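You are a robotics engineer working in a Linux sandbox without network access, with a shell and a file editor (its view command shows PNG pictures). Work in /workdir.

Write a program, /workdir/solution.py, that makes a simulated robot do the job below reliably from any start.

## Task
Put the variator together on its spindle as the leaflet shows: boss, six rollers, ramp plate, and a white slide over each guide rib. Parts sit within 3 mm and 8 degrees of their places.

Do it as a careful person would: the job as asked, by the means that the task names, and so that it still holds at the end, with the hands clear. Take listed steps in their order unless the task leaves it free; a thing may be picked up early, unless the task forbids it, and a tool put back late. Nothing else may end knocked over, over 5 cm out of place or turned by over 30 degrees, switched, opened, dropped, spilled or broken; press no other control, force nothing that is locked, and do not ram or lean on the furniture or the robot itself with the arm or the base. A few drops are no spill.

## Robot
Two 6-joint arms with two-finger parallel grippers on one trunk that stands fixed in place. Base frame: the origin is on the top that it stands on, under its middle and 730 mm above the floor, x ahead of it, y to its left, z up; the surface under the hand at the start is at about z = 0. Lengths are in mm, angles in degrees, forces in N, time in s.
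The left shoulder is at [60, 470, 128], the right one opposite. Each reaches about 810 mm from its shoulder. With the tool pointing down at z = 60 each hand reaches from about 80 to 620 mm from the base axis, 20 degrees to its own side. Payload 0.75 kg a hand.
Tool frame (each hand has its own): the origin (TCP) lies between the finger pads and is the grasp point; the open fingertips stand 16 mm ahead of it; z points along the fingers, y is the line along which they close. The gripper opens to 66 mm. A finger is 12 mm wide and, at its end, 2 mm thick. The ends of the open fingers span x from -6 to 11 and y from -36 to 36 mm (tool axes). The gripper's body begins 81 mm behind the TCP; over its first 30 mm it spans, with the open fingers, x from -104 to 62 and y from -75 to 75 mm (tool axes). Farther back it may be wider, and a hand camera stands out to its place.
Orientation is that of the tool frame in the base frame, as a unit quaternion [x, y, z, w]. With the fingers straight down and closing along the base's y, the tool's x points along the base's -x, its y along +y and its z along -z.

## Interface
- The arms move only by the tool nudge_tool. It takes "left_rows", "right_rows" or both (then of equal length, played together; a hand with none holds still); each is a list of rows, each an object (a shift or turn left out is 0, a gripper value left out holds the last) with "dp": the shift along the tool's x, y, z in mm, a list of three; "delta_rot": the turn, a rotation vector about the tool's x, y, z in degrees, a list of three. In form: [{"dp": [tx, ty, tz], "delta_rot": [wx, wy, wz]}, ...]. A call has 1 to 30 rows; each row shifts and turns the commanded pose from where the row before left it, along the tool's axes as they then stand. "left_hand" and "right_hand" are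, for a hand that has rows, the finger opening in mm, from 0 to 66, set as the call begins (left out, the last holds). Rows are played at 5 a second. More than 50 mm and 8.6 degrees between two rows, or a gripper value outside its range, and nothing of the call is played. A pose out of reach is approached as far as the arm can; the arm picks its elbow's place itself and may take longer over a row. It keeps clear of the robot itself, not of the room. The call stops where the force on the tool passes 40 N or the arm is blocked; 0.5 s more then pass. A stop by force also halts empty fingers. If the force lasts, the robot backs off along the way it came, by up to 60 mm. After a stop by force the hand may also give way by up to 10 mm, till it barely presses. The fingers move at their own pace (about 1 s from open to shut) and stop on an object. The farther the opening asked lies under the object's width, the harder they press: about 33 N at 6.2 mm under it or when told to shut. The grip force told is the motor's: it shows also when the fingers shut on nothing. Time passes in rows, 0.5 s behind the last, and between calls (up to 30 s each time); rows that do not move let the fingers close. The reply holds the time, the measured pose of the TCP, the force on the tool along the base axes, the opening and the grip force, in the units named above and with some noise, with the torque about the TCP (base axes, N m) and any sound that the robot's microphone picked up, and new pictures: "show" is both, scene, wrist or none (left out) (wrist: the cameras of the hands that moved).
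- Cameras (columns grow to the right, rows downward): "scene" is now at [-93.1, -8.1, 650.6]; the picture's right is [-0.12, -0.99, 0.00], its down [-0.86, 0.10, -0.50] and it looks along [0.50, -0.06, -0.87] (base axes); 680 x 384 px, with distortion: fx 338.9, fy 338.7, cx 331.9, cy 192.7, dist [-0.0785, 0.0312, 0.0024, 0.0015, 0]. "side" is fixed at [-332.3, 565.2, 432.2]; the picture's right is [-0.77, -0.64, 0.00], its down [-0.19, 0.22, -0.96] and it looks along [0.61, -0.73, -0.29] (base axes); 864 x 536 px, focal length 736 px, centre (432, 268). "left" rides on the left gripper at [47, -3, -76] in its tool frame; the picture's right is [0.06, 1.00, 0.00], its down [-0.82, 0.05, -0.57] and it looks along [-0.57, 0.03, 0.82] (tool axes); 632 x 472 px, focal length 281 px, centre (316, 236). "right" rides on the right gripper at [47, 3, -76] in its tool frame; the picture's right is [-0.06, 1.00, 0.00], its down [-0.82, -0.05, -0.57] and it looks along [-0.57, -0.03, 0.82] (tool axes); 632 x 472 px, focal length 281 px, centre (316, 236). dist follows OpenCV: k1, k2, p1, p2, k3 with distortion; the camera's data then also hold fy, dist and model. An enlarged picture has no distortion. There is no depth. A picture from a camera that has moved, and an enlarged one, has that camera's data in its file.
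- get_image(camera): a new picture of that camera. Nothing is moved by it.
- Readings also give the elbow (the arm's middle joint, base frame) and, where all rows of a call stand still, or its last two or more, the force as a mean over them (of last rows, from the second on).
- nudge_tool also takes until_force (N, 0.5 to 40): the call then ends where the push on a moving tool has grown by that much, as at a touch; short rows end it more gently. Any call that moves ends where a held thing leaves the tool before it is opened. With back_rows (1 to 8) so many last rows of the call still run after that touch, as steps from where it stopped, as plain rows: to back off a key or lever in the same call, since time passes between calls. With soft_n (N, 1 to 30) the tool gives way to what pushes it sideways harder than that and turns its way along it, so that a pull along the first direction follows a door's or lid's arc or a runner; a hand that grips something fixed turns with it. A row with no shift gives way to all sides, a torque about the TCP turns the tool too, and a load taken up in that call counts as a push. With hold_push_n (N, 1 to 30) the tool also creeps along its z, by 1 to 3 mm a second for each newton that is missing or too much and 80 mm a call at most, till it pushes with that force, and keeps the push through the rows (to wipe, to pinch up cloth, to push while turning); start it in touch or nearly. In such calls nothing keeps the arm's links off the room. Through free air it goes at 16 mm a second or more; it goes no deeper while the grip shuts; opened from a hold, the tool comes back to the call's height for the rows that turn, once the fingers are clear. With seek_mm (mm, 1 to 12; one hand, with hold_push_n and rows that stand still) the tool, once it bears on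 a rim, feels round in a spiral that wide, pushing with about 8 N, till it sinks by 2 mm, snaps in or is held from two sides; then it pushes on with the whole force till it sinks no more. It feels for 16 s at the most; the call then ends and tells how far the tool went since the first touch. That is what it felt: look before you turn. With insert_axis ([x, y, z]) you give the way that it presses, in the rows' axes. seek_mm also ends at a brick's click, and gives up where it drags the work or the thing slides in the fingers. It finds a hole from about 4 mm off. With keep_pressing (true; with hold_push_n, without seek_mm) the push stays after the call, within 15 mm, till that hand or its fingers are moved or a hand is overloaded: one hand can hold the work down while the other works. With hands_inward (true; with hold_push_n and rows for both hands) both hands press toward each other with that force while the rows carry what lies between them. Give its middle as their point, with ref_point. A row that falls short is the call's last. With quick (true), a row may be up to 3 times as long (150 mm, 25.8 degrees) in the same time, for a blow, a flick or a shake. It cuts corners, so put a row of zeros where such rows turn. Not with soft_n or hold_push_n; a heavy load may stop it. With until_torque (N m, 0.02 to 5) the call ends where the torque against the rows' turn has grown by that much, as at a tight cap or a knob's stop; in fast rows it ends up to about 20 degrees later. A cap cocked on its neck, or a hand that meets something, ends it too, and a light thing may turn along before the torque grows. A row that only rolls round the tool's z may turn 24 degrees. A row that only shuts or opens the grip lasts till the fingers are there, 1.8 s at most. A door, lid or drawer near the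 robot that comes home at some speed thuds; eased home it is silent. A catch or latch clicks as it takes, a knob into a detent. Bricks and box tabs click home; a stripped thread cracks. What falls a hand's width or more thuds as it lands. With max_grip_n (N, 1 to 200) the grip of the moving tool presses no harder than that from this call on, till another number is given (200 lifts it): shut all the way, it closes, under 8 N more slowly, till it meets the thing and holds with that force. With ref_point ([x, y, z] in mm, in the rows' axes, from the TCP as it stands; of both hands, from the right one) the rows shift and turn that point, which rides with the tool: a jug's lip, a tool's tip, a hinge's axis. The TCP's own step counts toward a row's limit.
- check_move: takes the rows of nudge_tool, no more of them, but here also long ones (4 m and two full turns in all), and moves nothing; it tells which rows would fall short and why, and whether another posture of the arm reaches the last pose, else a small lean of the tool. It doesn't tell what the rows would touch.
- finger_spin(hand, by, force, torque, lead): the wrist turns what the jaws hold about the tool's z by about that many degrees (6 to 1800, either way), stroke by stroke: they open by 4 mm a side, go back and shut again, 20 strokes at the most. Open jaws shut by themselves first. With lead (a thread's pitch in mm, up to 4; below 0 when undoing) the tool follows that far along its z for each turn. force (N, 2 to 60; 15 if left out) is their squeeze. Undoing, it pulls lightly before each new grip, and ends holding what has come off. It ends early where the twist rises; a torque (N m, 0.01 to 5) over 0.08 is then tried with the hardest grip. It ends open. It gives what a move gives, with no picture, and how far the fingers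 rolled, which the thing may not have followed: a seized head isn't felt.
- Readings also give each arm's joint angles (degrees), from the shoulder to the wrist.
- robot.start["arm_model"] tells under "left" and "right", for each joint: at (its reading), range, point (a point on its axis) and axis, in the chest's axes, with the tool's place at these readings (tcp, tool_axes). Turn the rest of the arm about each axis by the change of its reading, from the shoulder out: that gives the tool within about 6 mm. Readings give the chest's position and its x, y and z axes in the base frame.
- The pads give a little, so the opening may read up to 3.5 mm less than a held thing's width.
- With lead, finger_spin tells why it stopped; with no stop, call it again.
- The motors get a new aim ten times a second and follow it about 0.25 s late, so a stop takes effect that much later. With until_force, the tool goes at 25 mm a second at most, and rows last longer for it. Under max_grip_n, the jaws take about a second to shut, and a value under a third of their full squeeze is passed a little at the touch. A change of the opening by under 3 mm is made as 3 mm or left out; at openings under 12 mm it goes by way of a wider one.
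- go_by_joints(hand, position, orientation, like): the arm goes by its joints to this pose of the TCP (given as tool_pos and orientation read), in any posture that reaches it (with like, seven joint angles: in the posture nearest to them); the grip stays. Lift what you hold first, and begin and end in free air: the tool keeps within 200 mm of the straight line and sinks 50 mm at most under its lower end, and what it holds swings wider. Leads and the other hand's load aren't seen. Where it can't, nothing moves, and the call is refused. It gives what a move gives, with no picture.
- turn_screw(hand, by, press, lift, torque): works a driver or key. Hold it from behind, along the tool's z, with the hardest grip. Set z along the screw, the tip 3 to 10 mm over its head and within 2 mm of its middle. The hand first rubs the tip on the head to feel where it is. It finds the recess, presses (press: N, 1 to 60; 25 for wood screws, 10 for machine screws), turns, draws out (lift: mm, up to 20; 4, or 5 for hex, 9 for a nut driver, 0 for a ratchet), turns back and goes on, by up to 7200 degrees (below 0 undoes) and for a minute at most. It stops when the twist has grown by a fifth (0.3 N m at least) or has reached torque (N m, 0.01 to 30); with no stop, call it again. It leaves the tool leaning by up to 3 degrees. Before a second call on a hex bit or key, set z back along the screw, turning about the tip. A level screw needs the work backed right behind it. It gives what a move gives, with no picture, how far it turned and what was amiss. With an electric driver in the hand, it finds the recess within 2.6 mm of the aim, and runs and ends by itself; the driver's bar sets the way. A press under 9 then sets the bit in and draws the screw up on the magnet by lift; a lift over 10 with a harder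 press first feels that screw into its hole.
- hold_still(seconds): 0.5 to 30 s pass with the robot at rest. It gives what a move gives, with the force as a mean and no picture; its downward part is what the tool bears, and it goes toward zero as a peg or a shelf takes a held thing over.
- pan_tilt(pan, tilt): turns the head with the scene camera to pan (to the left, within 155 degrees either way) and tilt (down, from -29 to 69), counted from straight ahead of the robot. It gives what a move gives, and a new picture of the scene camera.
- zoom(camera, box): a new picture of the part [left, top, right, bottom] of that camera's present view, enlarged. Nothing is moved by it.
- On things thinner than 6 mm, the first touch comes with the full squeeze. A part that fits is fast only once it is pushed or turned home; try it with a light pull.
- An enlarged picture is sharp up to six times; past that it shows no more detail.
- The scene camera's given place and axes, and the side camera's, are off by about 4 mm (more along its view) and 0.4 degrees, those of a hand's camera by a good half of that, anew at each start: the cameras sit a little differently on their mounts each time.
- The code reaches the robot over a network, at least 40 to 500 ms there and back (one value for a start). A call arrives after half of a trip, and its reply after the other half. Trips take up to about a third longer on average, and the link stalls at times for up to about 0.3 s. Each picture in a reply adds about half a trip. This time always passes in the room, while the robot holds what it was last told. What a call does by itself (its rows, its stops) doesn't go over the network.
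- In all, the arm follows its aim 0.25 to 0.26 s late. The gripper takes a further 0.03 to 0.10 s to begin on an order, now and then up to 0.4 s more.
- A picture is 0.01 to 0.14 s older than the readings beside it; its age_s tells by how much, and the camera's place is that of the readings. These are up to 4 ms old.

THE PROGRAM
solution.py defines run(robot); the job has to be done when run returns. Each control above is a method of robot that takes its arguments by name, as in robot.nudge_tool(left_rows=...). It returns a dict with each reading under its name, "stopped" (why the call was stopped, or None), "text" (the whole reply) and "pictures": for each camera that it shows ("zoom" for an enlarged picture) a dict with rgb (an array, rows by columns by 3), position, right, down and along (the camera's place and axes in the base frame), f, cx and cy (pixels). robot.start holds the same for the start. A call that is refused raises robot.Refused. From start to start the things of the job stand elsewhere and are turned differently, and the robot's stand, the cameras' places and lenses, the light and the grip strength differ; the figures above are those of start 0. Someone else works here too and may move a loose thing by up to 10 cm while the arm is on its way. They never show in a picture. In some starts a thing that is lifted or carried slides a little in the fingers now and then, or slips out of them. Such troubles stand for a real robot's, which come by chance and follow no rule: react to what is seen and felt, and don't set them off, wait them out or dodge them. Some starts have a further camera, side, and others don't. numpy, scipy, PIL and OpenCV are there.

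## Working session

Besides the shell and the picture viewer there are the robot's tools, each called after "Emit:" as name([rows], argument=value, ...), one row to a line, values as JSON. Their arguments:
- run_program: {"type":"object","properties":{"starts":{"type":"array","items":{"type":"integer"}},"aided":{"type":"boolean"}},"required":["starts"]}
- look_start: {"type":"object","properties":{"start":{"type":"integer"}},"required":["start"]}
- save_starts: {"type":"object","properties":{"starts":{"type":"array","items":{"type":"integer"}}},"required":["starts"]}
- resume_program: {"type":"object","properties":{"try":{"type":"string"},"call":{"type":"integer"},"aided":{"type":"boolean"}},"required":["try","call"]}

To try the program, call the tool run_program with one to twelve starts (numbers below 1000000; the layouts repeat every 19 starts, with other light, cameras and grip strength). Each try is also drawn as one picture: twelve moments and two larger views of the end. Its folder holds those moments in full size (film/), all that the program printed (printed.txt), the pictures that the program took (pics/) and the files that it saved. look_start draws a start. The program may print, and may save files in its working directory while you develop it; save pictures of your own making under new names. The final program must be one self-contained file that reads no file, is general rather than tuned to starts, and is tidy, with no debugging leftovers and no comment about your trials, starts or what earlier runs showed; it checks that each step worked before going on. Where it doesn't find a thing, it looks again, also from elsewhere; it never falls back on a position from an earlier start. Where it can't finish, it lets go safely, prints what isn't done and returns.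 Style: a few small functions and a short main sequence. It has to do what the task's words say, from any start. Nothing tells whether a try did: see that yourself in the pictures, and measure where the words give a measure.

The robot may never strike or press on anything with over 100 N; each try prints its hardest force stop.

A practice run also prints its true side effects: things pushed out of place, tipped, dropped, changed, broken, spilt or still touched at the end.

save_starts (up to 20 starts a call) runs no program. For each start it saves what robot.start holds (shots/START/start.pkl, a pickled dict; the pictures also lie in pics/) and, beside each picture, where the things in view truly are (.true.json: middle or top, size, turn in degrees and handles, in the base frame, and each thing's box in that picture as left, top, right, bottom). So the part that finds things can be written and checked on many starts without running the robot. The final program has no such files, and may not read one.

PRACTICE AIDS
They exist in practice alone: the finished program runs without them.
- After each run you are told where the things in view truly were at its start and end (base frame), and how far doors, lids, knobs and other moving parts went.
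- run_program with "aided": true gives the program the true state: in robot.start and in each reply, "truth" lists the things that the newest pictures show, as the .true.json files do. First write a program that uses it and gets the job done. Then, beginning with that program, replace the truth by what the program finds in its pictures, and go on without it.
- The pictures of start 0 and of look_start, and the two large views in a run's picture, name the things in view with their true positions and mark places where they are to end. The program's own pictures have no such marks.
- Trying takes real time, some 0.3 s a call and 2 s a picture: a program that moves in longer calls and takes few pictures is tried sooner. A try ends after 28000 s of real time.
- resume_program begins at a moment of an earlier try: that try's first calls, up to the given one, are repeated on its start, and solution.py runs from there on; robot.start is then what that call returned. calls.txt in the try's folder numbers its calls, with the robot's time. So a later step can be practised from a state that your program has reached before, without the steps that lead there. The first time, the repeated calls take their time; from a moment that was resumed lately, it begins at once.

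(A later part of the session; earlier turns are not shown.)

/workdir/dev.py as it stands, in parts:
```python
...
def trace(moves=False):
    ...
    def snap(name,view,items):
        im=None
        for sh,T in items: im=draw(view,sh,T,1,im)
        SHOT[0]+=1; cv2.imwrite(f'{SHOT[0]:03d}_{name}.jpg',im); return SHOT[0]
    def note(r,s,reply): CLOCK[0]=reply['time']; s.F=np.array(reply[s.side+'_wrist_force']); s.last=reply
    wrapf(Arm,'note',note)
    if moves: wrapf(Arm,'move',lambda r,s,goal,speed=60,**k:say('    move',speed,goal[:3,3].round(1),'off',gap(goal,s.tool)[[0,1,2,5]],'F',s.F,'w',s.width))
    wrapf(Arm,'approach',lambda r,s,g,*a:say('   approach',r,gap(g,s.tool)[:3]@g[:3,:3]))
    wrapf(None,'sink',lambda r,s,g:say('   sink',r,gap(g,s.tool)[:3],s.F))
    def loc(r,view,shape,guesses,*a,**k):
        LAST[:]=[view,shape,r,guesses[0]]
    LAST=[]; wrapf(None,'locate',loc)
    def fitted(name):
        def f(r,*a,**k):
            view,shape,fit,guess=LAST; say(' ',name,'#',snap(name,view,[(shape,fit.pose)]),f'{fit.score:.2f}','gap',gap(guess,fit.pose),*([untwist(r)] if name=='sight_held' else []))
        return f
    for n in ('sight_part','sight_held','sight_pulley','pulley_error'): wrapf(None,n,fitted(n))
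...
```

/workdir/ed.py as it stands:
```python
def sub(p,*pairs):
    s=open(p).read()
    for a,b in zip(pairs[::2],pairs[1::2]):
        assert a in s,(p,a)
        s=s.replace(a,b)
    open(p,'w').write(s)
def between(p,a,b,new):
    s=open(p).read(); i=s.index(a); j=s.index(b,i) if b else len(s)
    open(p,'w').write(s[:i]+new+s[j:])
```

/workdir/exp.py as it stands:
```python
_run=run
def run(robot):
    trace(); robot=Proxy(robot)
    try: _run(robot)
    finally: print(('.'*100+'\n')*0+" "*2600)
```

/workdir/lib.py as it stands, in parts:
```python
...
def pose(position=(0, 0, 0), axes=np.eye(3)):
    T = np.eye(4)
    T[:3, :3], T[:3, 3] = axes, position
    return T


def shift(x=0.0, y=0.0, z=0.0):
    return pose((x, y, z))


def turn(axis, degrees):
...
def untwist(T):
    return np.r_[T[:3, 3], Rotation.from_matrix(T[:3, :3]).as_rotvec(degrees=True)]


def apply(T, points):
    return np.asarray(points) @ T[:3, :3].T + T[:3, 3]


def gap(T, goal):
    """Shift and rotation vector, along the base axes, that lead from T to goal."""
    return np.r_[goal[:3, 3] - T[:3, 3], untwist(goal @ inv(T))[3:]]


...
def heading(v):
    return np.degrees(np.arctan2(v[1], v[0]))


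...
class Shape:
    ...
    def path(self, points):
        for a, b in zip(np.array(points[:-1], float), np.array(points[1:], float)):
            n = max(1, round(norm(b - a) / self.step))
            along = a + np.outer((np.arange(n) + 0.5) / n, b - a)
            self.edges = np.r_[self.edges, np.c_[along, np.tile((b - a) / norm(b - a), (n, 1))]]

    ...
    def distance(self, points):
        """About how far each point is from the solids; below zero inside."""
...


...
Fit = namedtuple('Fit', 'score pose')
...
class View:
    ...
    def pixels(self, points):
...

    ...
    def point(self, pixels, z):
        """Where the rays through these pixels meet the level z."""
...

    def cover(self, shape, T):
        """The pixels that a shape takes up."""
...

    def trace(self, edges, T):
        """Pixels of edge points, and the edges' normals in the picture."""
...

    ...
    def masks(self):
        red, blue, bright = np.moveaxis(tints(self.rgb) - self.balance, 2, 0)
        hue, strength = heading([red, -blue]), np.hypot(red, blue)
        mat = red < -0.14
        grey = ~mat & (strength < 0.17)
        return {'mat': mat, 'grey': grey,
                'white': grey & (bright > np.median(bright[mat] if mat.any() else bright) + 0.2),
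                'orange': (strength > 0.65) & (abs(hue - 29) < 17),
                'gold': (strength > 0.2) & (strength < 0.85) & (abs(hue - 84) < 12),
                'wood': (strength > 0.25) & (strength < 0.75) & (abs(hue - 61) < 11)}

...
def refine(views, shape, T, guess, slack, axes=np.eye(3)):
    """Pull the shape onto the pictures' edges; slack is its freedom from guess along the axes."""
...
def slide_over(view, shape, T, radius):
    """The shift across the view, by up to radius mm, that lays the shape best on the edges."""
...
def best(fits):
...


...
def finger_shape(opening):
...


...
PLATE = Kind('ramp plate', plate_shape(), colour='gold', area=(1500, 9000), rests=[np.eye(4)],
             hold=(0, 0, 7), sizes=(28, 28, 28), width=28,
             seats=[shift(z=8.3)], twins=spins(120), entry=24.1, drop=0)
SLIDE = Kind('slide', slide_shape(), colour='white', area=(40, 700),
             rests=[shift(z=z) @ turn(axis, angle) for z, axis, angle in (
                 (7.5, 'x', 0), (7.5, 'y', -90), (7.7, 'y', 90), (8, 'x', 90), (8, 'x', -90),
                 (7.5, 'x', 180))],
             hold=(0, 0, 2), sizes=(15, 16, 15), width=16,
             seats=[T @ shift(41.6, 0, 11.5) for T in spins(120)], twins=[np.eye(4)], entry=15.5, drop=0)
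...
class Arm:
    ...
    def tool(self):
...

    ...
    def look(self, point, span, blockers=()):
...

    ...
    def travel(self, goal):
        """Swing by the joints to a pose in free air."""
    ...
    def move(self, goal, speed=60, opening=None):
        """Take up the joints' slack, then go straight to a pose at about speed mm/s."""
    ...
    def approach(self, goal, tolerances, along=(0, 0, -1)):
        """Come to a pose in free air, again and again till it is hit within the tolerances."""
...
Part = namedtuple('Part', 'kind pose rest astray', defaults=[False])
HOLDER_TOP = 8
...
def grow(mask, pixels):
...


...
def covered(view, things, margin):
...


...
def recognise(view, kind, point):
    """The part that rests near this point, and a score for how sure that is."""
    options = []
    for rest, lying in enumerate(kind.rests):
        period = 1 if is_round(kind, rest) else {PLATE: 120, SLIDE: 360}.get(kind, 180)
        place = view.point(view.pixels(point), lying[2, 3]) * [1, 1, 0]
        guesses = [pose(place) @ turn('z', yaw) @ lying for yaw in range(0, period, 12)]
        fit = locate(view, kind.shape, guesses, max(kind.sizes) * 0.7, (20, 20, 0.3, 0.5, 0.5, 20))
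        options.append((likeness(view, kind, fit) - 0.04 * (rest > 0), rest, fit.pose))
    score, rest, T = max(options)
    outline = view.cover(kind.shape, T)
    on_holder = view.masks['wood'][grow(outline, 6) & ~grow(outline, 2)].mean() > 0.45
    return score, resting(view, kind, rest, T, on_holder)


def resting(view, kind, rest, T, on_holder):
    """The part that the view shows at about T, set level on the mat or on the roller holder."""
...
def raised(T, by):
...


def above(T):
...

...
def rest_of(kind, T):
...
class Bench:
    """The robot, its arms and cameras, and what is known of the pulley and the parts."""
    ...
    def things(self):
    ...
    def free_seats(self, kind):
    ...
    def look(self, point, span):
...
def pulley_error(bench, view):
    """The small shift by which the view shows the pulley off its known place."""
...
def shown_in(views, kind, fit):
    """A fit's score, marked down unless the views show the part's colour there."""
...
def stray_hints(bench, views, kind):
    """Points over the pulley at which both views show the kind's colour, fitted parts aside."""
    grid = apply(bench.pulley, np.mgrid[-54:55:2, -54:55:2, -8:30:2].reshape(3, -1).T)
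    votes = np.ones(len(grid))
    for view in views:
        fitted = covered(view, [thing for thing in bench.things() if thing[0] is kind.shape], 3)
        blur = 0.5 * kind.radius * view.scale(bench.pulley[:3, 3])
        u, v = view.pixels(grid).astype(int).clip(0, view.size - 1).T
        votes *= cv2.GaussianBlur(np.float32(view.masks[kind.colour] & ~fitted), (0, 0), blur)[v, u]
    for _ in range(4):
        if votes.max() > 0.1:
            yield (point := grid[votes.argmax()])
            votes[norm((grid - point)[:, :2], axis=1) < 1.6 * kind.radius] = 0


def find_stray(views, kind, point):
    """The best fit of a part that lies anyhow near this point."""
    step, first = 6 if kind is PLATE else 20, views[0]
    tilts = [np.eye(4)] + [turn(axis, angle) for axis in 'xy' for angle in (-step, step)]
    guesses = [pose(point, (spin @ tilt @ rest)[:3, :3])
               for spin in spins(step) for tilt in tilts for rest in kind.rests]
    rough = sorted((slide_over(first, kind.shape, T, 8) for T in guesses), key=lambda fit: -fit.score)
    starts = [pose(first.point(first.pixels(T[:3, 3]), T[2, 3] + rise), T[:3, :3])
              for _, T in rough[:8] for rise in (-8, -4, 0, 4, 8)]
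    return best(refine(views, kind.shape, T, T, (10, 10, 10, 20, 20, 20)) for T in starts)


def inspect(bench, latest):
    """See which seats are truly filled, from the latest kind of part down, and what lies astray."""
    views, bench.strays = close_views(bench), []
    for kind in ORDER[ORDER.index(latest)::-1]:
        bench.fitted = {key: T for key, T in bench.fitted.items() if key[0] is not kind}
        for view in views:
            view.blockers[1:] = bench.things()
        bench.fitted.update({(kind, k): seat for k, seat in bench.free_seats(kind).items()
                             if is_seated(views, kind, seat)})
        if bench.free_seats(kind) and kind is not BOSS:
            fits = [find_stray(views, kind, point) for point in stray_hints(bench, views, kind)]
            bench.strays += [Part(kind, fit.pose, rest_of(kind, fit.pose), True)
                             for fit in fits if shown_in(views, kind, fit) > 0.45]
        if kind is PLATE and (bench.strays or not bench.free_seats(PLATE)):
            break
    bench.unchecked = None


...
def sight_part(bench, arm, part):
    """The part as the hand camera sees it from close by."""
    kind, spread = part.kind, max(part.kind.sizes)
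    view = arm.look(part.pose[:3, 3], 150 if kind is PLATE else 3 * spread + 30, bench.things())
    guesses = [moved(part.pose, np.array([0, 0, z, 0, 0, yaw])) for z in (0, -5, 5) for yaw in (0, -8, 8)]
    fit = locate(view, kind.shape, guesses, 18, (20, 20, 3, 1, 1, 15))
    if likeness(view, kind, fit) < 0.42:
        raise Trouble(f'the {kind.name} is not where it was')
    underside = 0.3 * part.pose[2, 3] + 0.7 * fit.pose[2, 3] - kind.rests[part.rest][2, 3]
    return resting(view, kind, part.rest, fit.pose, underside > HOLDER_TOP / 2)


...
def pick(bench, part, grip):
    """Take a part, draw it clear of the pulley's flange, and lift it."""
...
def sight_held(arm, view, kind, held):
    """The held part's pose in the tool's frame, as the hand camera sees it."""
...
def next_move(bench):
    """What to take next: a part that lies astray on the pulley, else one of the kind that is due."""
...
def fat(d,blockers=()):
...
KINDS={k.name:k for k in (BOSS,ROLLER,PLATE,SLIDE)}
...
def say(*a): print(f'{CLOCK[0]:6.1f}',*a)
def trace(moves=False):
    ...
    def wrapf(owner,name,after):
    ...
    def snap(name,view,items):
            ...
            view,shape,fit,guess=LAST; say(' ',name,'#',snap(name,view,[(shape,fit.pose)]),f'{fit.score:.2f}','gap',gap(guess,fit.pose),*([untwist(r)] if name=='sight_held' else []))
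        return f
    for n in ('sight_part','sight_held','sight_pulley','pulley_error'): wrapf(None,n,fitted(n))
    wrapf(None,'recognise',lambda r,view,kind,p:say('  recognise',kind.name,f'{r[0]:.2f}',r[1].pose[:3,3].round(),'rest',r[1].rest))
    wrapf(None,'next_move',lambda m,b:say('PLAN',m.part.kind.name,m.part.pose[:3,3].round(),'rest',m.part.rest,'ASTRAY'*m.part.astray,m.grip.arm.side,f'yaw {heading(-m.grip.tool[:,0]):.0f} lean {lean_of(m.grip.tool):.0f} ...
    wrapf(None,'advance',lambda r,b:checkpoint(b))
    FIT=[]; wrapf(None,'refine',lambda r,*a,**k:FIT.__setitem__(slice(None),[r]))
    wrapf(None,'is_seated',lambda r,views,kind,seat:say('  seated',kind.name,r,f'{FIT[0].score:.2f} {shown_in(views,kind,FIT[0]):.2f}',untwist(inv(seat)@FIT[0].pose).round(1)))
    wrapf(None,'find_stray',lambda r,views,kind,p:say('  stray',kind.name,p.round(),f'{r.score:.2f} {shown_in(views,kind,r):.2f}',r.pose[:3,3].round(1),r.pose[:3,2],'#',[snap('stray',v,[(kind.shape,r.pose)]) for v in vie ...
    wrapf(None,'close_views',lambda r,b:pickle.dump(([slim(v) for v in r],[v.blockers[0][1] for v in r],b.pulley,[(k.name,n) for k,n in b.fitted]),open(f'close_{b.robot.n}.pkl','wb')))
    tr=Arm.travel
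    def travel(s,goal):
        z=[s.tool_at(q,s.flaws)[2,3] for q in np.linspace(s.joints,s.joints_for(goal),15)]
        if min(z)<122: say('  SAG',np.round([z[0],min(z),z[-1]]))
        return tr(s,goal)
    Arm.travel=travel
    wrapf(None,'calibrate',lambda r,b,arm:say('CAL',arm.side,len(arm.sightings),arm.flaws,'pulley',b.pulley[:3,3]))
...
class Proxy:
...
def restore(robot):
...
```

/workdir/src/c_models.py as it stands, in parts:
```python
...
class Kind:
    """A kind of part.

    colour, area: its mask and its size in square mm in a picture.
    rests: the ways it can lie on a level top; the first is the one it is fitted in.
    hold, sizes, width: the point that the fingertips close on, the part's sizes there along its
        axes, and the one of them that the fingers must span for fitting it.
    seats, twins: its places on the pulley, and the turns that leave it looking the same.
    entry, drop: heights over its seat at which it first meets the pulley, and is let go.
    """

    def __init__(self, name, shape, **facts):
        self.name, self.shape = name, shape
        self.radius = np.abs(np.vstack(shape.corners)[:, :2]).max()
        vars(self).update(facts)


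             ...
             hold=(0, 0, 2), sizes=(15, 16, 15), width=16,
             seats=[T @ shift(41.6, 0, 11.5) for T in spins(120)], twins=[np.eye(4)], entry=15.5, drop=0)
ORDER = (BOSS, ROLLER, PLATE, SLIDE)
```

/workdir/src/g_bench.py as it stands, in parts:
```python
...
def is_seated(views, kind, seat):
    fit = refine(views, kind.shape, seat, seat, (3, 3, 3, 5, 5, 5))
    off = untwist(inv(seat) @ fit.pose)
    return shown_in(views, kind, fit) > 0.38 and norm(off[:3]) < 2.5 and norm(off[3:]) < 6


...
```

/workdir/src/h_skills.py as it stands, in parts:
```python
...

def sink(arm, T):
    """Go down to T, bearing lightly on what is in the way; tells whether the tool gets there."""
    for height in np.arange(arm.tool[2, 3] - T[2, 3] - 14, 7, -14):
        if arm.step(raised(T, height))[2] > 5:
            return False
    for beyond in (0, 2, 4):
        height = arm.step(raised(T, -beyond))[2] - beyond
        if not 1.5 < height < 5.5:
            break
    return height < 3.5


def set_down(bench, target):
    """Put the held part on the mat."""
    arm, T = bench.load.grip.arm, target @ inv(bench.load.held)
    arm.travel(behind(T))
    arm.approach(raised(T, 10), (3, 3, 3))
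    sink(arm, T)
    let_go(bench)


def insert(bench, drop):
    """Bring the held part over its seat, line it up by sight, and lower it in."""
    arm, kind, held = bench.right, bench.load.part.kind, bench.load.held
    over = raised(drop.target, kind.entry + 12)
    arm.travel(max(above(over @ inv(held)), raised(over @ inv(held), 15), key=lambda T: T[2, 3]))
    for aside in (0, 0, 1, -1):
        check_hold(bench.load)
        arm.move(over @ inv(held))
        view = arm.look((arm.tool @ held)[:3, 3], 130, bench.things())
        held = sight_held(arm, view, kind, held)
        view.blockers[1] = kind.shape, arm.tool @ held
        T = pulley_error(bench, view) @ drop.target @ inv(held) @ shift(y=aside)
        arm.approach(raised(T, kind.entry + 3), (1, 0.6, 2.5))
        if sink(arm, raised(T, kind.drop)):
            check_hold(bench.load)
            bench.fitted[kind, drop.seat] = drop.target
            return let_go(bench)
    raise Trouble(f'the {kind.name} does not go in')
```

```bash
cd /workdir; python3 - <<'E'
from ed import *
sub('src/b_vision.py',"'wood': (strength > 0.25) & (strength < 0.75) & (abs(hue - 61) < 11)","'wood': (strength > 0.24) & (strength < 0.7) & (abs(hue - 55) < 17)")
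sub('src/e_survey.py',"""    outline = view.cover(kind.shape, T)
    on_holder = view.masks['wood'][grow(outline, 6) & ~grow(outline, 2)].mean() > 0.45
    return score, resting(view, kind, rest, T, on_holder)
""","""    return score, resting(view, kind, rest, T, wood_around(view, kind, T) > 0.45)


def wood_around(view, kind, T):
    outline = view.cover(kind.shape, T)
    around = grow(outline, 6) & ~grow(outline, 2) & ~covered(view, view.blockers, 0)
    return view.masks['wood'][around].sum() / (around.sum() + 1)
""")
sub('src/h_skills.py',"""    underside = 0.3 * part.pose[2, 3] + 0.7 * fit.pose[2, 3] - kind.rests[part.rest][2, 3]
    return resting(view, kind, part.rest, fit.pose, underside > HOLDER_TOP / 2)
""","""    signs = [T[2, 3] - kind.rests[part.rest][2, 3] > HOLDER_TOP / 2 for T in (part.pose, fit.pose)]
    return resting(view, kind, part.rest, fit.pose, sum(signs) + (wood_around(view, kind, fit.pose) > 0.3) > 1)
""")
between('src/g_bench.py',"def find_stray","def inspect",'''def find_stray(bench, views, kind, point):
    """The best fit of a part that lies anyhow near this point, or is stuck over a seat."""
    step, first = 6 if kind is PLATE else 20, views[0]
    tilts = [np.eye(4)] + [turn(axis, angle) for axis in 'xy' for angle in (-step, step)]
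    guesses = [pose(point, (spin @ tilt @ rest)[:3, :3])
               for spin in spins(step) for tilt in tilts for rest in kind.rests]
    rough = sorted((slide_over(first, kind.shape, T, 8) for T in guesses), key=lambda fit: -fit.score)
    starts = [pose(first.point(first.pixels(T[:3, 3]), T[2, 3] + rise), T[:3, :3])
              for _, T in rough[:10] for rise in (-8, -4, 0, 4, 8)]
    starts += [raised(seat, rise) for seat in bench.free_seats(kind).values() for rise in range(2, 18, 2)
               if norm((point - seat[:3, 3])[:2]) < 12]
    fits = [refine(views, kind.shape, T, T, (10, 10, 10, 20, 20, 20)) for T in starts]
    return best(Fit(shown_in(views, kind, fit), fit.pose) for fit in fits if can_lie(bench, kind, fit.pose))


def can_lie(bench, kind, T):
    """Whether there is room on the pulley for a loose part at T."""
    local, edges = (inv(bench.pulley) @ T)[:3, 3], apply(T, kind.shape.edges[:, :3])
    others = [U for shape, U in bench.things() if shape is kind.shape] + [part.pose for part in bench.strays]
    return (norm(local[:2]) < 58 and local[2] > kind.seats[0][2, 3] - 3
            and all(norm((T - U)[:3, 3]) > 11 for U in others)
            and all(shape.distance(apply(inv(U), edges)).min() > -2.5 for shape, U in bench.things()))


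''')
sub('src/g_bench.py',"""            fits = [find_stray(views, kind, point) for point in stray_hints(bench, views, kind)]
            bench.strays += [Part(kind, fit.pose, rest_of(kind, fit.pose), True)
                             for fit in fits if shown_in(views, kind, fit) > 0.45]
""","""            for point in stray_hints(bench, views, kind):
                if (fit := find_stray(bench, views, kind, point)).score > 0.45:
                    bench.strays.append(Part(kind, fit.pose, rest_of(kind, fit.pose), True))
""","np.mgrid[-54:55:2, -54:55:2, -8:30:2].reshape(3, -1).T)\n","np.mgrid[-52:53:2, -52:53:2, 0:26:2].reshape(3, -1).T)\n    grid = grid[norm((grid - bench.pulley[:3, 3])[:, :2], axis=1) < 52] + (0, 0, kind.seats[0][2, 3])\n")
between('dev.py',"    wrapf(None,'find_stray'","    wrapf(None,'close_views'","""    wrapf(None,'find_stray',lambda r,b,views,kind,p:say('  stray',kind.name,p.round(),f'{r.score:.2f}',*([] if r.pose is None else [r.pose[:3,3].round(1),r.pose[:3,2],'#',[snap('stray',v,[(kind.shape,r.pose)]) for v in views]])))
""")
E
cat > t7.py <<'E'
from lib import *
import sys,lib
def load_close(f):
    vs,tools,W,fitted=pickle.load(open(f,'rb'))
    class R: start=pickle.load(open('shots/1/start.pkl','rb'))
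    b=Bench(R); b.pulley=W; b.fitted={(KINDS[k],n):W@KINDS[k].seats[n] for k,n in fitted}
    return b,[fat(v,[(finger_shape(66),T)]+b.things()) for v,T in zip(vs,tools)]
if __name__=='__main__':
    os.chdir('/workdir'); files=[os.path.abspath(f) for f in sys.argv[2:]]; data=[load_close(f) for f in files]; os.chdir('v'); trace()
    for f,(b,views) in zip(files,data):
        lib.close_views=lambda bench:views; t=time.time(); print(f); lib.inspect(b,KINDS[sys.argv[1]]); print('strays',len(b.strays),round(time.time()-t))
E
cat > exp2.py <<'E'
def run(robot):
    robot=Proxy(robot); bench=restore(robot); arm=bench.right; kind=SLIDE
    _, part, grip, drop, bench.obstacles = next_move(bench); pick(bench,part,grip); held=bench.load.held
    over = raised(drop.target, kind.entry + 12); arm.travel(above(over@inv(held))); arm.move(over@inv(held))
    view = arm.look((arm.tool @ held)[:3, 3], 130, bench.things()); held = sight_held(arm, view, kind, held)
    view.blockers[1] = kind.shape, arm.tool @ held
    target=pulley_error(bench, view) @ drop.target
    def rel(): return untwist(inv(target)@arm.tool@held)[:3].round(1)
    for x,y in [(0,0),(0,1),(0,-1),(-1,0),(-1.5,1),(-1.5,-1),(0,0),(1,1),(1,-1),(-2,0),(0,0),(0,0)]:
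        T=target@shift(x,y,0)
        arm.approach(raised(T@inv(held),kind.entry+3),(0.7,0.5,2.5)); out=[rel()]
        arm.step(T@inv(held)); out.append(rel())
        arm.step(raised(T@inv(held),-2)); out.append(rel())
        if rel()[2]>1:
          for u,v in ((3,0),(2,3),(2,-3),(0,0)):
            arm.step(target@shift(u,v,-2)@inv(held)); out.append(rel())
        print(x,y,*out)
E
./build.sh exp2.py runs/032_start1/state_380.pkl; python3 t7.py slide runs/032_start1/close_{472,499,524,551}.pkl | grep -v seated
```

```text
/workdir/runs/032_start1/close_472.pkl
   0.0   stray slide [ 341. -160.   69.] 0.49 [ 340.7 -160.4   65.1] [-0.02 -0.56  0.83] # [1, 2]
   0.0   stray slide [ 340. -119.   83.] 0.25 [ 341.7 -115.    84.2] [-0.57  0.76  0.3 ] # [3, 4]
   0.0   stray slide [296. -94.  67.] 0.32 [306.5 -99.2  75.3] [0.55 0.84 0.01] # [5, 6]
strays 1 14
/workdir/runs/032_start1/close_499.pkl
   0.0   stray slide [ 340. -119.   83.] 0.25 [ 341.4 -115.    84.4] [-0.62  0.73  0.3 ] # [7, 8]
   0.0   stray slide [ 341. -167.   69.] 0.20 [ 337.6 -163.3   59. ] [-1.    0.08  0.01] # [9, 10]
   0.0   stray slide [296. -94.  67.] 0.31 [306.6 -99.   75.2] [ 0.55  0.83 -0.01] # [11, 12]
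strays 0 14
/workdir/runs/032_start1/close_524.pkl
   0.0   stray slide [ 340. -119.   81.] 0.24 [ 342.7 -115.9   90.8] [-0.57  0.76  0.31] # [13, 14]
   0.0   stray slide [296. -94.  61.] 0.38 [303.2 -91.1  64.3] [ 0.8  -0.49  0.35] # [15, 16]
   0.0   stray slide [ 341. -167.   67.] 0.21 [ 337.4 -163.2   59.2] [-1.    0.09  0.01] # [17, 18]
   0.0   stray slide [308. -99.  79.] 0.36 [300.9 -98.2  72.7] [ 0.51  0.86 -0.  ] # [19, 20]
strays 0 18
/workdir/runs/032_start1/close_551.pkl
   0.0   stray slide [ 340. -119.   83.] 0.23 [ 343.  -116.5   87.1] [-0.58  0.75  0.3 ] # [21, 22]
   0.0   stray slide [296. -94.  61.] 0.36 [303.1 -91.1  63.5] [ 0.79 -0.49  0.36] # [23, 24]
   0.0   stray slide [308. -96.  81.] 0.31 [306.  -92.8  71.8] [-0.79  0.49  0.37] # [25, 26]
   0.0   stray slide [ 341. -167.   67.] 0.25 [ 344.  -163.3   58.6] [-0.97 -0.04  0.25] # [27, 28]
strays 0 18
```

Emit:
resume_program(try="032_start1", call=380)

```text
start 1: the program ran to its end; ended at 686 s after 98 calls; force stops 0; side effects: vario slide1 is still touched; picture: runs/033_start1/film.png
truly, at the start (base frame, mm): variator boss middle [444.0, 33.0, 19.0], turned 123.0 degrees; ramp plate middle [429.0, -413.0, 7.0], turned -131.0 degrees; roller weight middle [321.0, -430.0, 9.0], turned 3.0 degrees; roller weight middle [205.0, -337.0, 17.0], turned 92.0 degrees; roller weight middle [259.0, -221.0, 17.0], turned 106.0 degrees; roller weight middle [398.0, -297.0, 7.0], turned -143.0 degrees; roller weight middle [437.0, -181.0, 9.0], turned -141.0 degrees; roller weight middle [272.0, -59.0, 9.0], turned -64.0 degrees; plate slide middle [181.0, -70.0, 8.0], turned -23.0 degrees; plate slide middle [231.0, -150.0, 8.0], turned 34.0 degrees; plate slide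 middle [438.0, -59.0, 8.0], turned -151.0 degrees; rocker carrier middle [395.0, 482.0, 21.0], turned -90.0 degrees; float bowl middle [282.0, 380.0, 22.0], turned -90.0 degrees; scrap tray middle [412.0, 320.0, 12.0], turned -90.0 degrees; lapped cylinder head middle [340.0, 666.0, 76.0], turned -90.0 degrees; roller holder middle [245.0, -285.0, 5.0], turned -91.0 degrees
truly, at the end (base frame, mm): variator boss middle [337.0, -120.0, 39.0], turned -45.0 degrees; ramp plate middle [337.0, -120.0, 65.0], turned -90.0 degrees; roller weight middle [350.0, -98.0, 43.0], turned 60.0 degrees; roller weight middle [362.0, -120.0, 43.0], turned 0.0 degrees; roller weight middle [311.0, -120.0, 43.0], turned 180.0 degrees; roller weight middle [325.0, -142.0, 43.0], turned 61.0 degrees; roller weight middle [349.0, -142.0, 43.0], turned -60.0 degrees; plate slide middle [181.0, -70.0, 8.0], turned -23.0 degrees; plate slide middle [372.0, -99.0, 61.0], turned 30.0 degrees; plate slide middle [438.0, -59.0, 8.0], turned -151.0 degrees; new float middle [272.0, 85.0, 11.0], turned -90.0 degrees; roller holder middle [245.0, -285.0, 5.0], turned -91.0 degrees; float bowl middle [282.0, 380.0, 22.0], turned -90.0 degrees; leaflet middle [621.0, -240.0, 133.0], turned -90.0 degrees; jet baffle middle [267.0, 310.0, 5.0], turned -90.0 degrees; bowl nut middle [327.0, 315.0, 7.0], turned -90.0 degrees
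0 0 [ 0.6 -0.4 18. ] [-1.  -0.3 -1.9] [-0.6 -0.3 -1. ]
0 1 [ 0.1  0.9 21.4] [-0.9  0.5 -0.3] [ 0.3  0.4 -1.4]
0 -1 [-0.  -1.1 18.5] [-0.3 -0.3 -0.3] [-0.4 -0.3 -0. ]
-1 0 [-1.1 -0.4 20.4] [-1.4 -0.2 -0.4] [-0.9 -0.2 -0.3]
-1.5 1 [-0.8  1.3 20.4] [-1.3  0.2 -0.7] [-1.2  0.1 -0.8]
-1.5 -1 [-1.6 -0.8 18.2] [-1.5 -0.2  4. ] [-1.2 -0.2 -0.6]
0 0 [ 0.4  0.  19. ] [-0.4 -0.2 -0.2] [0.6 0.3 0.6]
1 1 [ 1.1  1.1 20.6] [ 0.5  0.5 -1.1] [ 0.7  0.4 -1.4]
1 -1 [ 0.8 -0.9 16.1] [ 0.6 -0.3  0.3] [ 0.7 -0.2 -1.4]
-2 0 [-1.6 -0.3 18.8] [-2.   0.1  3.9] [-1.8  0.2  3.8] [ 0.6  0.4 -1.6] [ 0.6  0.3 -0.2] [ 1.  -0.4  0.4] [-0.5 -0.4 -2.2]
0 0 [-0.7  0.  18.7] [0.1 0.2 0.8] [ 0.5  0.3 -1.2]
0 0 [-0.5 -0.1 18.6] [-0.8  0.3 -0.2] [-0.5  0.2 -0.5]
```

```bash
cd /workdir; python3 - <<'E'
from t7 import *
b,views=load_close('runs/032_start1/close_472.pkl'); del b.fitted[SLIDE,2]
for v in views: v.blockers[1:]=b.things()
seat=b.pulley@SLIDE.seats[2]
for h in range(2,12,2):
    for sl in ((10,10,10,20,20,20),(2,2,5,3,3,3)):
        f=refine(views,SLIDE.shape,raised(seat,h),raised(seat,h),sl); print(h,round(f.score,2),untwist(inv(seat)@f.pose))
ims=[]
for v in views:
    u=v.pixels(seat[:3,3]+(0,0,3)).astype(int); c=v.rgb[max(u[1]-70,0):u[1]+70,u[0]-70:u[0]+70,::-1]; ims.append(cv2.resize(cv2.convertScaleAbs(c,alpha=1.6),(480,480),interpolation=cv2.INTER_CUBIC))
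cv2.imwrite('v/m.png',np.hstack(ims))
E
```

```text
2 0.37 [0.16 0.12 3.15 2.03 1.75 1.5 ]
2 0.36 [ 0.64  0.04  2.29  0.52 -1.77  0.93]
4 0.41 [ 0.91  0.05  2.52  1.14 -3.9   1.1 ]
4 0.42 [ 0.84  0.01  2.56  0.4  -2.87  0.9 ]
6 0.4 [  2.85   0.64   3.15   5.78 -20.88   1.88]
6 0.42 [ 0.83  0.01  2.59  0.39 -2.82  0.86]
8 0.41 [ 0.8   0.57  3.23  7.67 -3.44  2.29]
8 0.39 [ 0.78  0.04  2.93  1.22 -2.41  1.07]
10 0.39 [ 0.83  0.01  3.21  1.87 -3.42  1.07]
10 0.31 [ 0.63 -0.28  6.12 -0.35 -2.75  0.78]
```

View /workdir/v/m.png

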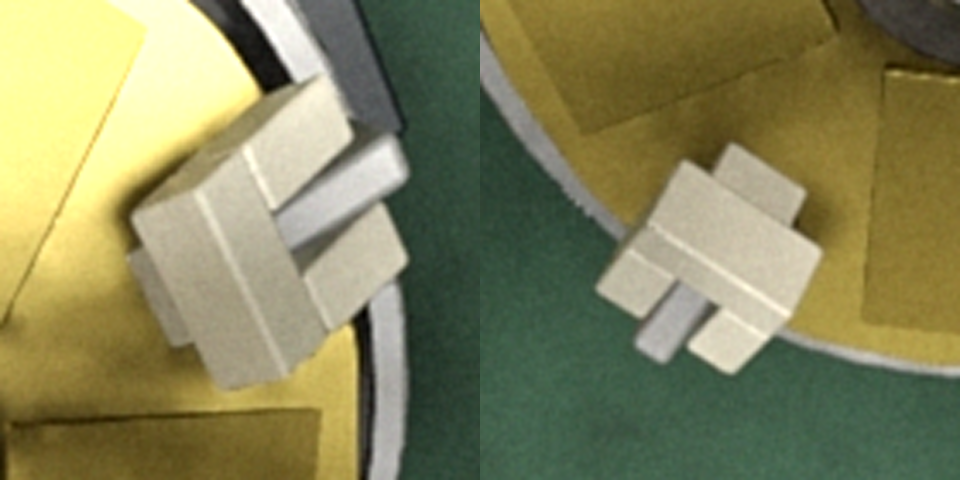

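```bash
cd /workdir; python3 - <<'E'
from ed import *
between('src/h_skills.py',"def sink(","def set_down",'''def sink(arm, T, nudges=()):
    """Go down to T, bearing lightly on what is in the way and nudging it; gives the height left."""
    for height in np.arange(arm.tool[2, 3] - T[2, 3] - 14, 7, -14):
        if arm.step(raised(T, height))[2] > 5:
            return arm.tool[2, 3] - T[2, 3]
    for nudge in ((0, 0, 0), (0, 0, -2), *nudges, (0, 0, -4)):
        arm.step(pose(nudge) @ T)
        if not 1.5 < (height := arm.tool[2, 3] - T[2, 3]) < 9:
            break
    return height


''')
sub('src/h_skills.py',"""        if sink(arm, raised(T, kind.drop)):
""","""        bottom = pose(apply(outward, (kind.snug, 0, kind.drop))) @ T
        if sink(arm, bottom, apply(outward, [(1.5, 0, -2), (0, 3, -2), (0, -3, -2)])) < kind.spare:
""","""    over = raised(drop.target, kind.entry + 12)
""","""    over = raised(drop.target, kind.entry + 12)
    outward = turn('z', heading((drop.target - bench.pulley)[:2, 3]))
""")
sub('src/c_models.py',"""    entry, drop: heights over its seat at which it first meets the pulley, and is let go.
    \"\"\"
""","""    entry, drop: heights over its seat at which it first meets the pulley, and is let go.
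    snug: how far it is pushed outward on its way down.
    spare: how much higher it may stop and still count as in.
    sure: the score from which a picture counts as showing it in its seat.
    \"\"\"
    snug, spare, sure = 0, 3.5, 0.4
""","twins=[np.eye(4)], entry=15.5, drop=0)","twins=[np.eye(4)], entry=15.5, drop=0,\n             snug=1.5, spare=2.2, sure=0.5)")
sub('src/g_bench.py',"> 0.38 and norm(off[:3]) < 2.5 and","> kind.sure and norm(off[:3]) < 2.4 and")
sub('dev.py',"lambda r,s,g:say('   sink',r,gap(g,s.tool)[:3],s.F)","lambda r,s,g,*a:say('   sink',bool(r<2.2),gap(g,s.tool)[:3],s.F)")
E
./build.sh exp.py
```

```text
(no output)
```

Emit:
run_program(starts=[5,7,8,9,11,12])

```text
start 5: the program ran to its end; ended at 946 s after 472 calls; force stops 0; side effects: none; picture: runs/034_start5/film.png
truly, at the start (base frame, mm): variator boss middle [243.0, 24.0, 19.0], turned 25.0 degrees; ramp plate middle [373.0, -273.0, 7.0], turned -10.0 degrees; roller weight middle [170.0, -125.0, 9.0], turned 168.0 degrees; roller weight middle [175.0, -338.0, 9.0], turned -138.0 degrees; roller weight middle [259.0, -290.0, 17.0], turned 96.0 degrees; roller weight middle [320.0, -337.0, 9.0], turned 150.0 degrees; roller weight middle [200.0, -81.0, 9.0], turned 41.0 degrees; roller weight middle [376.0, -90.0, 9.0], turned -37.0 degrees; plate slide middle [165.0, -186.0, 8.0], turned -137.0 degrees; plate slide middle [293.0, 89.0, 8.0], turned 99.0 degrees; plate slide middle [359.0, -155.0, 8.0], turned 18.0 degrees; float bowl middle [232.0, 430.0, 22.0], turned -90.0 degrees; rocker carrier middle [345.0, 532.0, 21.0], turned -90.0 degrees; roller holder middle [242.0, -245.0, 5.0], turned -90.0 degrees; bowl nut middle [277.0,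 365.0, 7.0], turned -90.0 degrees; scrap tray middle [362.0, 370.0, 12.0], turned -90.0 degrees
truly, at the end (base frame, mm): variator boss middle [287.0, -70.0, 39.0], turned -126.0 degrees; ramp plate middle [287.0, -70.0, 65.0], turned 30.0 degrees; roller weight middle [274.0, -48.0, 43.0], turned -60.0 degrees; roller weight middle [260.0, -69.0, 43.0], turned 0.0 degrees; roller weight middle [300.0, -47.0, 43.0], turned 60.0 degrees; roller weight middle [300.0, -93.0, 43.0], turned 121.0 degrees; roller weight middle [312.0, -70.0, 43.0], turned 0.0 degrees; roller weight middle [275.0, -92.0, 43.0], turned -120.0 degrees; plate slide middle [323.0, -49.0, 62.0], turned 30.0 degrees; plate slide middle [287.0, -111.0, 62.0], turned -90.0 degrees; plate slide middle [251.0, -49.0, 62.0], turned 151.0 degrees; float bowl middle [232.0, 430.0, 22.0], turned -90.0 degrees; bowl nut middle [277.0, 365.0, 7.0], turned -90.0 degrees; jet baffle middle [217.0, 360.0, 5.0], turned -90.0 degrees; scrap tray middle [362.0, 370.0, 12.0], turned -90.0 degrees; rocker carrier middle [345.0, 532.0, 21.0], turned -90.0 degrees

start 7: the program ran to its end; ended at 1033 s after 602 calls; force stops 0; side effects: none; picture: runs/034_start7/film.png
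truly, at the start (base frame, mm): variator boss middle [236.0, 80.0, 19.0], turned -171.0 degrees; ramp plate middle [381.0, -54.0, 7.0], turned 92.0 degrees; roller weight middle [340.0, -378.0, 9.0], turned -13.0 degrees; roller weight middle [380.0, -173.0, 7.0], turned 144.0 degrees; roller weight middle [131.0, -79.0, 9.0], turned 131.0 degrees; roller weight middle [428.0, -184.0, 9.0], turned 23.0 degrees; roller weight middle [363.0, -191.0, 7.0], turned -94.0 degrees; roller weight middle [29.0, -230.0, 9.0], turned 166.0 degrees; plate slide middle [83.0, -174.0, 8.0], turned 131.0 degrees; plate slide middle [165.0, -214.0, 8.0], turned 47.0 degrees; plate slide middle [170.0, -79.0, 8.0], turned -22.0 degrees; float bowl middle [232.0, 430.0, 22.0], turned -90.0 degrees; rocker carrier middle [345.0, 532.0, 21.0], turned -90.0 degrees; bowl nut middle [277.0, 365.0, 7.0], turned -90.0 degrees; scrap tray middle [362.0, 370.0, 12.0], turned -90.0 degrees; jet baffle middle [217.0, 360.0, 5.0], turned -90.0 degrees
truly, at the end (base frame, mm): variator boss middle [287.0, -70.0, 39.0], turned -179.0 degrees; ramp plate middle [287.0, -70.0, 65.0], turned -90.0 degrees; roller weight middle [262.0, -70.0, 43.0], turned 180.0 degrees; roller weight middle [274.0, -92.0, 43.0], turned 60.0 degrees; roller weight middle [312.0, -70.0, 43.0], turned 180.0 degrees; roller weight middle [275.0, -48.0, 43.0], turned -60.0 degrees; roller weight middle [300.0, -91.0, 43.0], turned 120.0 degrees; roller weight middle [300.0, -48.0, 43.0], turned -120.0 degrees; plate slide middle [287.0, -112.0, 62.0], turned -90.0 degrees; plate slide middle [324.0, -49.0, 62.0], turned 30.0 degrees; plate slide middle [251.0, -49.0, 62.0], turned 150.0 degrees; float bowl middle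 [232.0, 430.0, 22.0], turned -90.0 degrees; bowl nut middle [277.0, 365.0, 7.0], turned -90.0 degrees; jet baffle middle [217.0, 360.0, 5.0], turned -90.0 degrees; scrap tray middle [362.0, 370.0, 12.0], turned -90.0 degrees; rocker carrier middle [345.0, 532.0, 21.0], turned -90.0 degrees

start 8: the program ran to its end; ended at 838 s after 471 calls; force stops 0; side effects: none; picture: runs/034_start8/film.png
truly, at the start (base frame, mm): variator boss middle [209.0, -87.0, 19.0], turned -76.0 degrees; ramp plate middle [424.0, -298.0, 7.0], turned 136.0 degrees; roller weight middle [417.0, -90.0, 9.0], turned -117.0 degrees; roller weight middle [402.0, 46.0, 9.0], turned 102.0 degrees; roller weight middle [227.0, -28.0, 9.0], turned 132.0 degrees; roller weight middle [460.0, -114.0, 9.0], turned -178.0 degrees; roller weight middle [459.0, -64.0, 9.0], turned 150.0 degrees; roller weight middle [163.0, -164.0, 9.0], turned 48.0 degrees; plate slide middle [402.0, -163.0, 8.0], turned -16.0 degrees; plate slide middle [327.0, 106.0, 8.0], turned -123.0 degrees; plate slide middle [343.0, 53.0, 8.0], turned 145.0 degrees; roller holder middle [292.0, -245.0, 5.0], turned -90.0 degrees; new float middle [272.0, 135.0, 11.0], turned -90.0 degrees; cracked float middle [427.0, 230.0, 11.0], turned -90.0 degrees; leaflet middle [620.0, -215.0, 133.0], turned -87.0 degrees; leaflet middle [621.0, 260.0, 133.0], turned -90.0 degrees
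truly, at the end (base frame, mm): variator boss middle [337.0, -70.0, 39.0], turned 132.0 degrees; ramp plate middle [337.0, -70.0, 65.0], turned 30.0 degrees; roller weight middle [325.0, -92.0, 43.0], turned -121.0 degrees; roller weight middle [350.0, -92.0, 43.0], turned -59.0 degrees; roller weight middle [362.0, -70.0, 43.0], turned -180.0 degrees; roller weight middle [350.0, -48.0, 43.0], turned 60.0 degrees; roller weight middle [312.0, -70.0, 43.0], turned -180.0 degrees; roller weight middle [324.0, -48.0, 43.0], turned 120.0 degrees; plate slide middle [301.0, -49.0, 62.0], turned 150.0 degrees; plate slide middle [373.0, -49.0, 62.0], turned 30.0 degrees; plate slide middle [337.0, -112.0, 62.0], turned -90.0 degrees; float bowl middle [282.0, 430.0, 22.0], turned -90.0 degrees; bowl nut middle [327.0, 365.0, 7.0], turned -90.0 degrees; jet baffle middle [267.0, 360.0, 5.0], turned -90.0 degrees; scrap tray middle [412.0, 370.0, 12.0], turned -90.0 degrees; roller holder middle [292.0, -245.0, 5.0], turned -90.0 degrees

start 9: the program ran to its end; ended at 1863 s after 1171 calls; force stops 0; side effects: none; picture: runs/034_start9/film.png
truly, at the start (base frame, mm): variator boss middle [243.0, 62.0, 19.0], turned -86.0 degrees; ramp plate middle [449.0, -220.0, 7.0], turned -83.0 degrees; roller weight middle [181.0, -334.0, 9.0], turned -74.0 degrees; roller weight middle [237.0, -12.0, 9.0], turned -24.0 degrees; roller weight middle [343.0, -356.0, 9.0], turned 108.0 degrees; roller weight middle [166.0, -196.0, 9.0], turned -24.0 degrees; roller weight middle [336.0, 88.0, 9.0], turned 0.0 degrees; roller weight middle [503.0, -300.0, 9.0], turned -3.0 degrees; plate slide middle [444.0, 43.0, 8.0], turned 18.0 degrees; plate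 slide middle [446.0, 6.0, 8.0], turned -58.0 degrees; plate slide middle [221.0, -149.0, 8.0], turned -100.0 degrees; new float middle [272.0, 135.0, 11.0], turned -90.0 degrees; roller holder middle [292.0, -245.0, 5.0], turned -90.0 degrees; cracked float middle [427.0, 230.0, 11.0], turned -90.0 degrees; leaflet middle [631.0, -202.0, 133.0], turned -89.0 degrees; jet baffle middle [267.0, 360.0, 5.0], turned -90.0 degrees
truly, at the end (base frame, mm): variator boss middle [337.0, -70.0, 39.0], turned 1.0 degrees; ramp plate middle [337.0, -70.0, 65.0], turned -91.0 degrees; roller weight middle [325.0, -48.0, 43.0], turned 120.0 degrees; roller weight middle [349.0, -92.0, 43.0], turned 119.0 degrees; roller weight middle [363.0, -70.0, 43.0], turned 0.0 degrees; roller weight middle [312.0, -70.0, 43.0], turned 0.0 degrees; roller weight middle [323.0, -93.0, 43.0], turned -120.0 degrees; plate slide middle [373.0, -49.0, 62.0], turned 30.0 degrees; plate slide middle [337.0, -112.0, 62.0], turned -90.0 degrees; plate slide middle [301.0, -50.0, 62.0], turned 150.0 degrees; float bowl middle [282.0, 430.0, 22.0], turned -90.0 degrees; jet baffle middle [267.0, 360.0, 5.0], turned -90.0 degrees; bowl nut middle [327.0, 365.0, 7.0], turned -90.0 degrees; roller holder middle [292.0, -245.0, 5.0], turned -90.0 degrees; scrap tray middle [412.0, 370.0, 12.0], turned -90.0 degrees; rocker carrier middle [395.0, 532.0, 21.0], turned -90.0 degrees

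start 11: the program ran to its end; ended at 1695 s after 1083 calls; force stops 0; side effects: vario slide0 is still touched; picture: runs/034_start11/film.png
truly, at the start (base frame, mm): variator boss middle [396.0, 4.0, 19.0], turned 52.0 degrees; ramp plate middle [438.0, -277.0, 7.0], turned 103.0 degrees; roller weight middle [196.0, 102.0, 9.0], turned -82.0 degrees; roller weight middle [413.0, -137.0, 9.0], turned -129.0 degrees; roller weight middle [482.0, -57.0, 9.0], turned 138.0 degrees; roller weight middle [148.0, -104.0, 9.0], turned 112.0 degrees; roller weight middle [213.0, 41.0, 9.0], turned -108.0 degrees; roller weight middle [455.0, -146.0, 9.0], turned -100.0 degrees; plate slide middle [455.0, 101.0, 8.0], turned 175.0 degrees; plate slide middle [406.0, 116.0, 8.0], turned -2.0 degrees; plate slide middle [268.0, 7.0, 8.0], turned 170.0 degrees; new float middle [272.0, 135.0, 11.0], turned -90.0 degrees; roller holder middle [292.0, -245.0, 5.0], turned -90.0 degrees; cracked float middle [427.0, 230.0, 11.0], turned -90.0 degrees; bowl nut middle [327.0, 365.0, 7.0], turned -90.0 degrees; jet baffle middle [267.0, 360.0, 5.0], turned -90.0 degrees
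truly, at the end (base frame, mm): variator boss middle [154.0, -2.0, 19.0], turned -22.0 degrees; ramp plate middle [337.0, -69.0, 60.0], turned -88.0 degrees; roller weight middle [350.0, -92.0, 43.0], turned 120.0 degrees; roller weight middle [325.0, -48.0, 43.0], turned -60.0 degrees; roller weight middle [312.0, -69.0, 43.0], turned 0.0 degrees; roller weight middle [362.0, -70.0, 43.0], turned 0.0 degrees; roller weight middle [350.0, -48.0, 43.0], turned -120.0 degrees; roller weight middle [324.0, -93.0, 43.0], turned 61.0 degrees; plate slide middle [434.0, 101.0, 124.0], turned 174.0 degrees; plate slide middle [337.0, -112.0, 63.0], turned -90.0 degrees; plate slide middle [301.0, -49.0, 63.0], turned 149.0 degrees; cracked float middle [427.0, 230.0, 11.0], turned -90.0 degrees; new float middle [272.0, 135.0, 11.0], turned -90.0 degrees; leaflet middle [621.0, 260.0, 133.0], turned -90.0 degrees; scrap tray middle [412.0, 370.0, 12.0], turned -90.0 degrees; roller holder middle [292.0, -245.0, 5.0], turned -90.0 degrees

start 12: the program ran to its end; ended at 837 s after 466 calls; force stops 0; side effects: none; picture: runs/034_start12/film.png
truly, at the start (base frame, mm): variator boss middle [407.0, -94.0, 19.0], turned -109.0 degrees; ramp plate middle [386.0, -246.0, 7.0], turned 103.0 degrees; roller weight middle [336.0, 28.0, 9.0], turned 78.0 degrees; roller weight middle [358.0, -401.0, 7.0], turned -167.0 degrees; roller weight middle [213.0, -82.0, 9.0], turned -73.0 degrees; roller weight middle [366.0, -150.0, 9.0], turned 139.0 degrees; roller weight middle [113.0, 25.0, 9.0], turned -162.0 degrees; roller weight middle [117.0, -327.0, 9.0], turned -67.0 degrees; plate slide middle [327.0, 123.0, 8.0], turned -161.0 degrees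; plate slide middle [136.0, -242.0, 8.0], turned 136.0 degrees; plate slide middle [172.0, -52.0, 8.0], turned 171.0 degrees; new float middle [222.0, 135.0, 11.0], turned -90.0 degrees; cracked float middle [377.0, 230.0, 11.0], turned -90.0 degrees; roller holder middle [242.0, -245.0, 5.0], turned -90.0 degrees; leaflet middle [567.0, -237.0, 133.0], turned -91.0 degrees; leaflet middle [571.0, 260.0, 133.0], turned -90.0 degrees
truly, at the end (base frame, mm): variator boss middle [287.0, -70.0, 39.0], turned 149.0 degrees; ramp plate middle [287.0, -71.0, 65.0], turned 150.0 degrees; roller weight middle [274.0, -49.0, 43.0], turned -60.0 degrees; roller weight middle [274.0, -92.0, 43.0], turned -120.0 degrees; roller weight middle [262.0, -70.0, 43.0], turned 180.0 degrees; roller weight middle [300.0, -92.0, 43.0], turned -60.0 degrees; roller weight middle [313.0, -70.0, 43.0], turned 178.0 degrees; roller weight middle [300.0, -48.0, 43.0], turned -120.0 degrees; plate slide middle [287.0, -112.0, 62.0], turned -90.0 degrees; plate slide middle [251.0, -49.0, 62.0], turned 149.0 degrees; plate slide middle [323.0, -49.0, 62.0], turned 30.0 degrees; float bowl middle [232.0, 430.0, 22.0], turned -90.0 degrees; bowl nut middle [277.0, 365.0, 7.0], turned -90.0 degrees; jet baffle middle [217.0, 360.0, 5.0], turned -90.0 degrees; scrap tray middle [362.0, 370.0, 12.0], turned -90.0 degrees; rocker carrier middle [345.0, 532.0, 21.0], turned -90.0 degrees
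```

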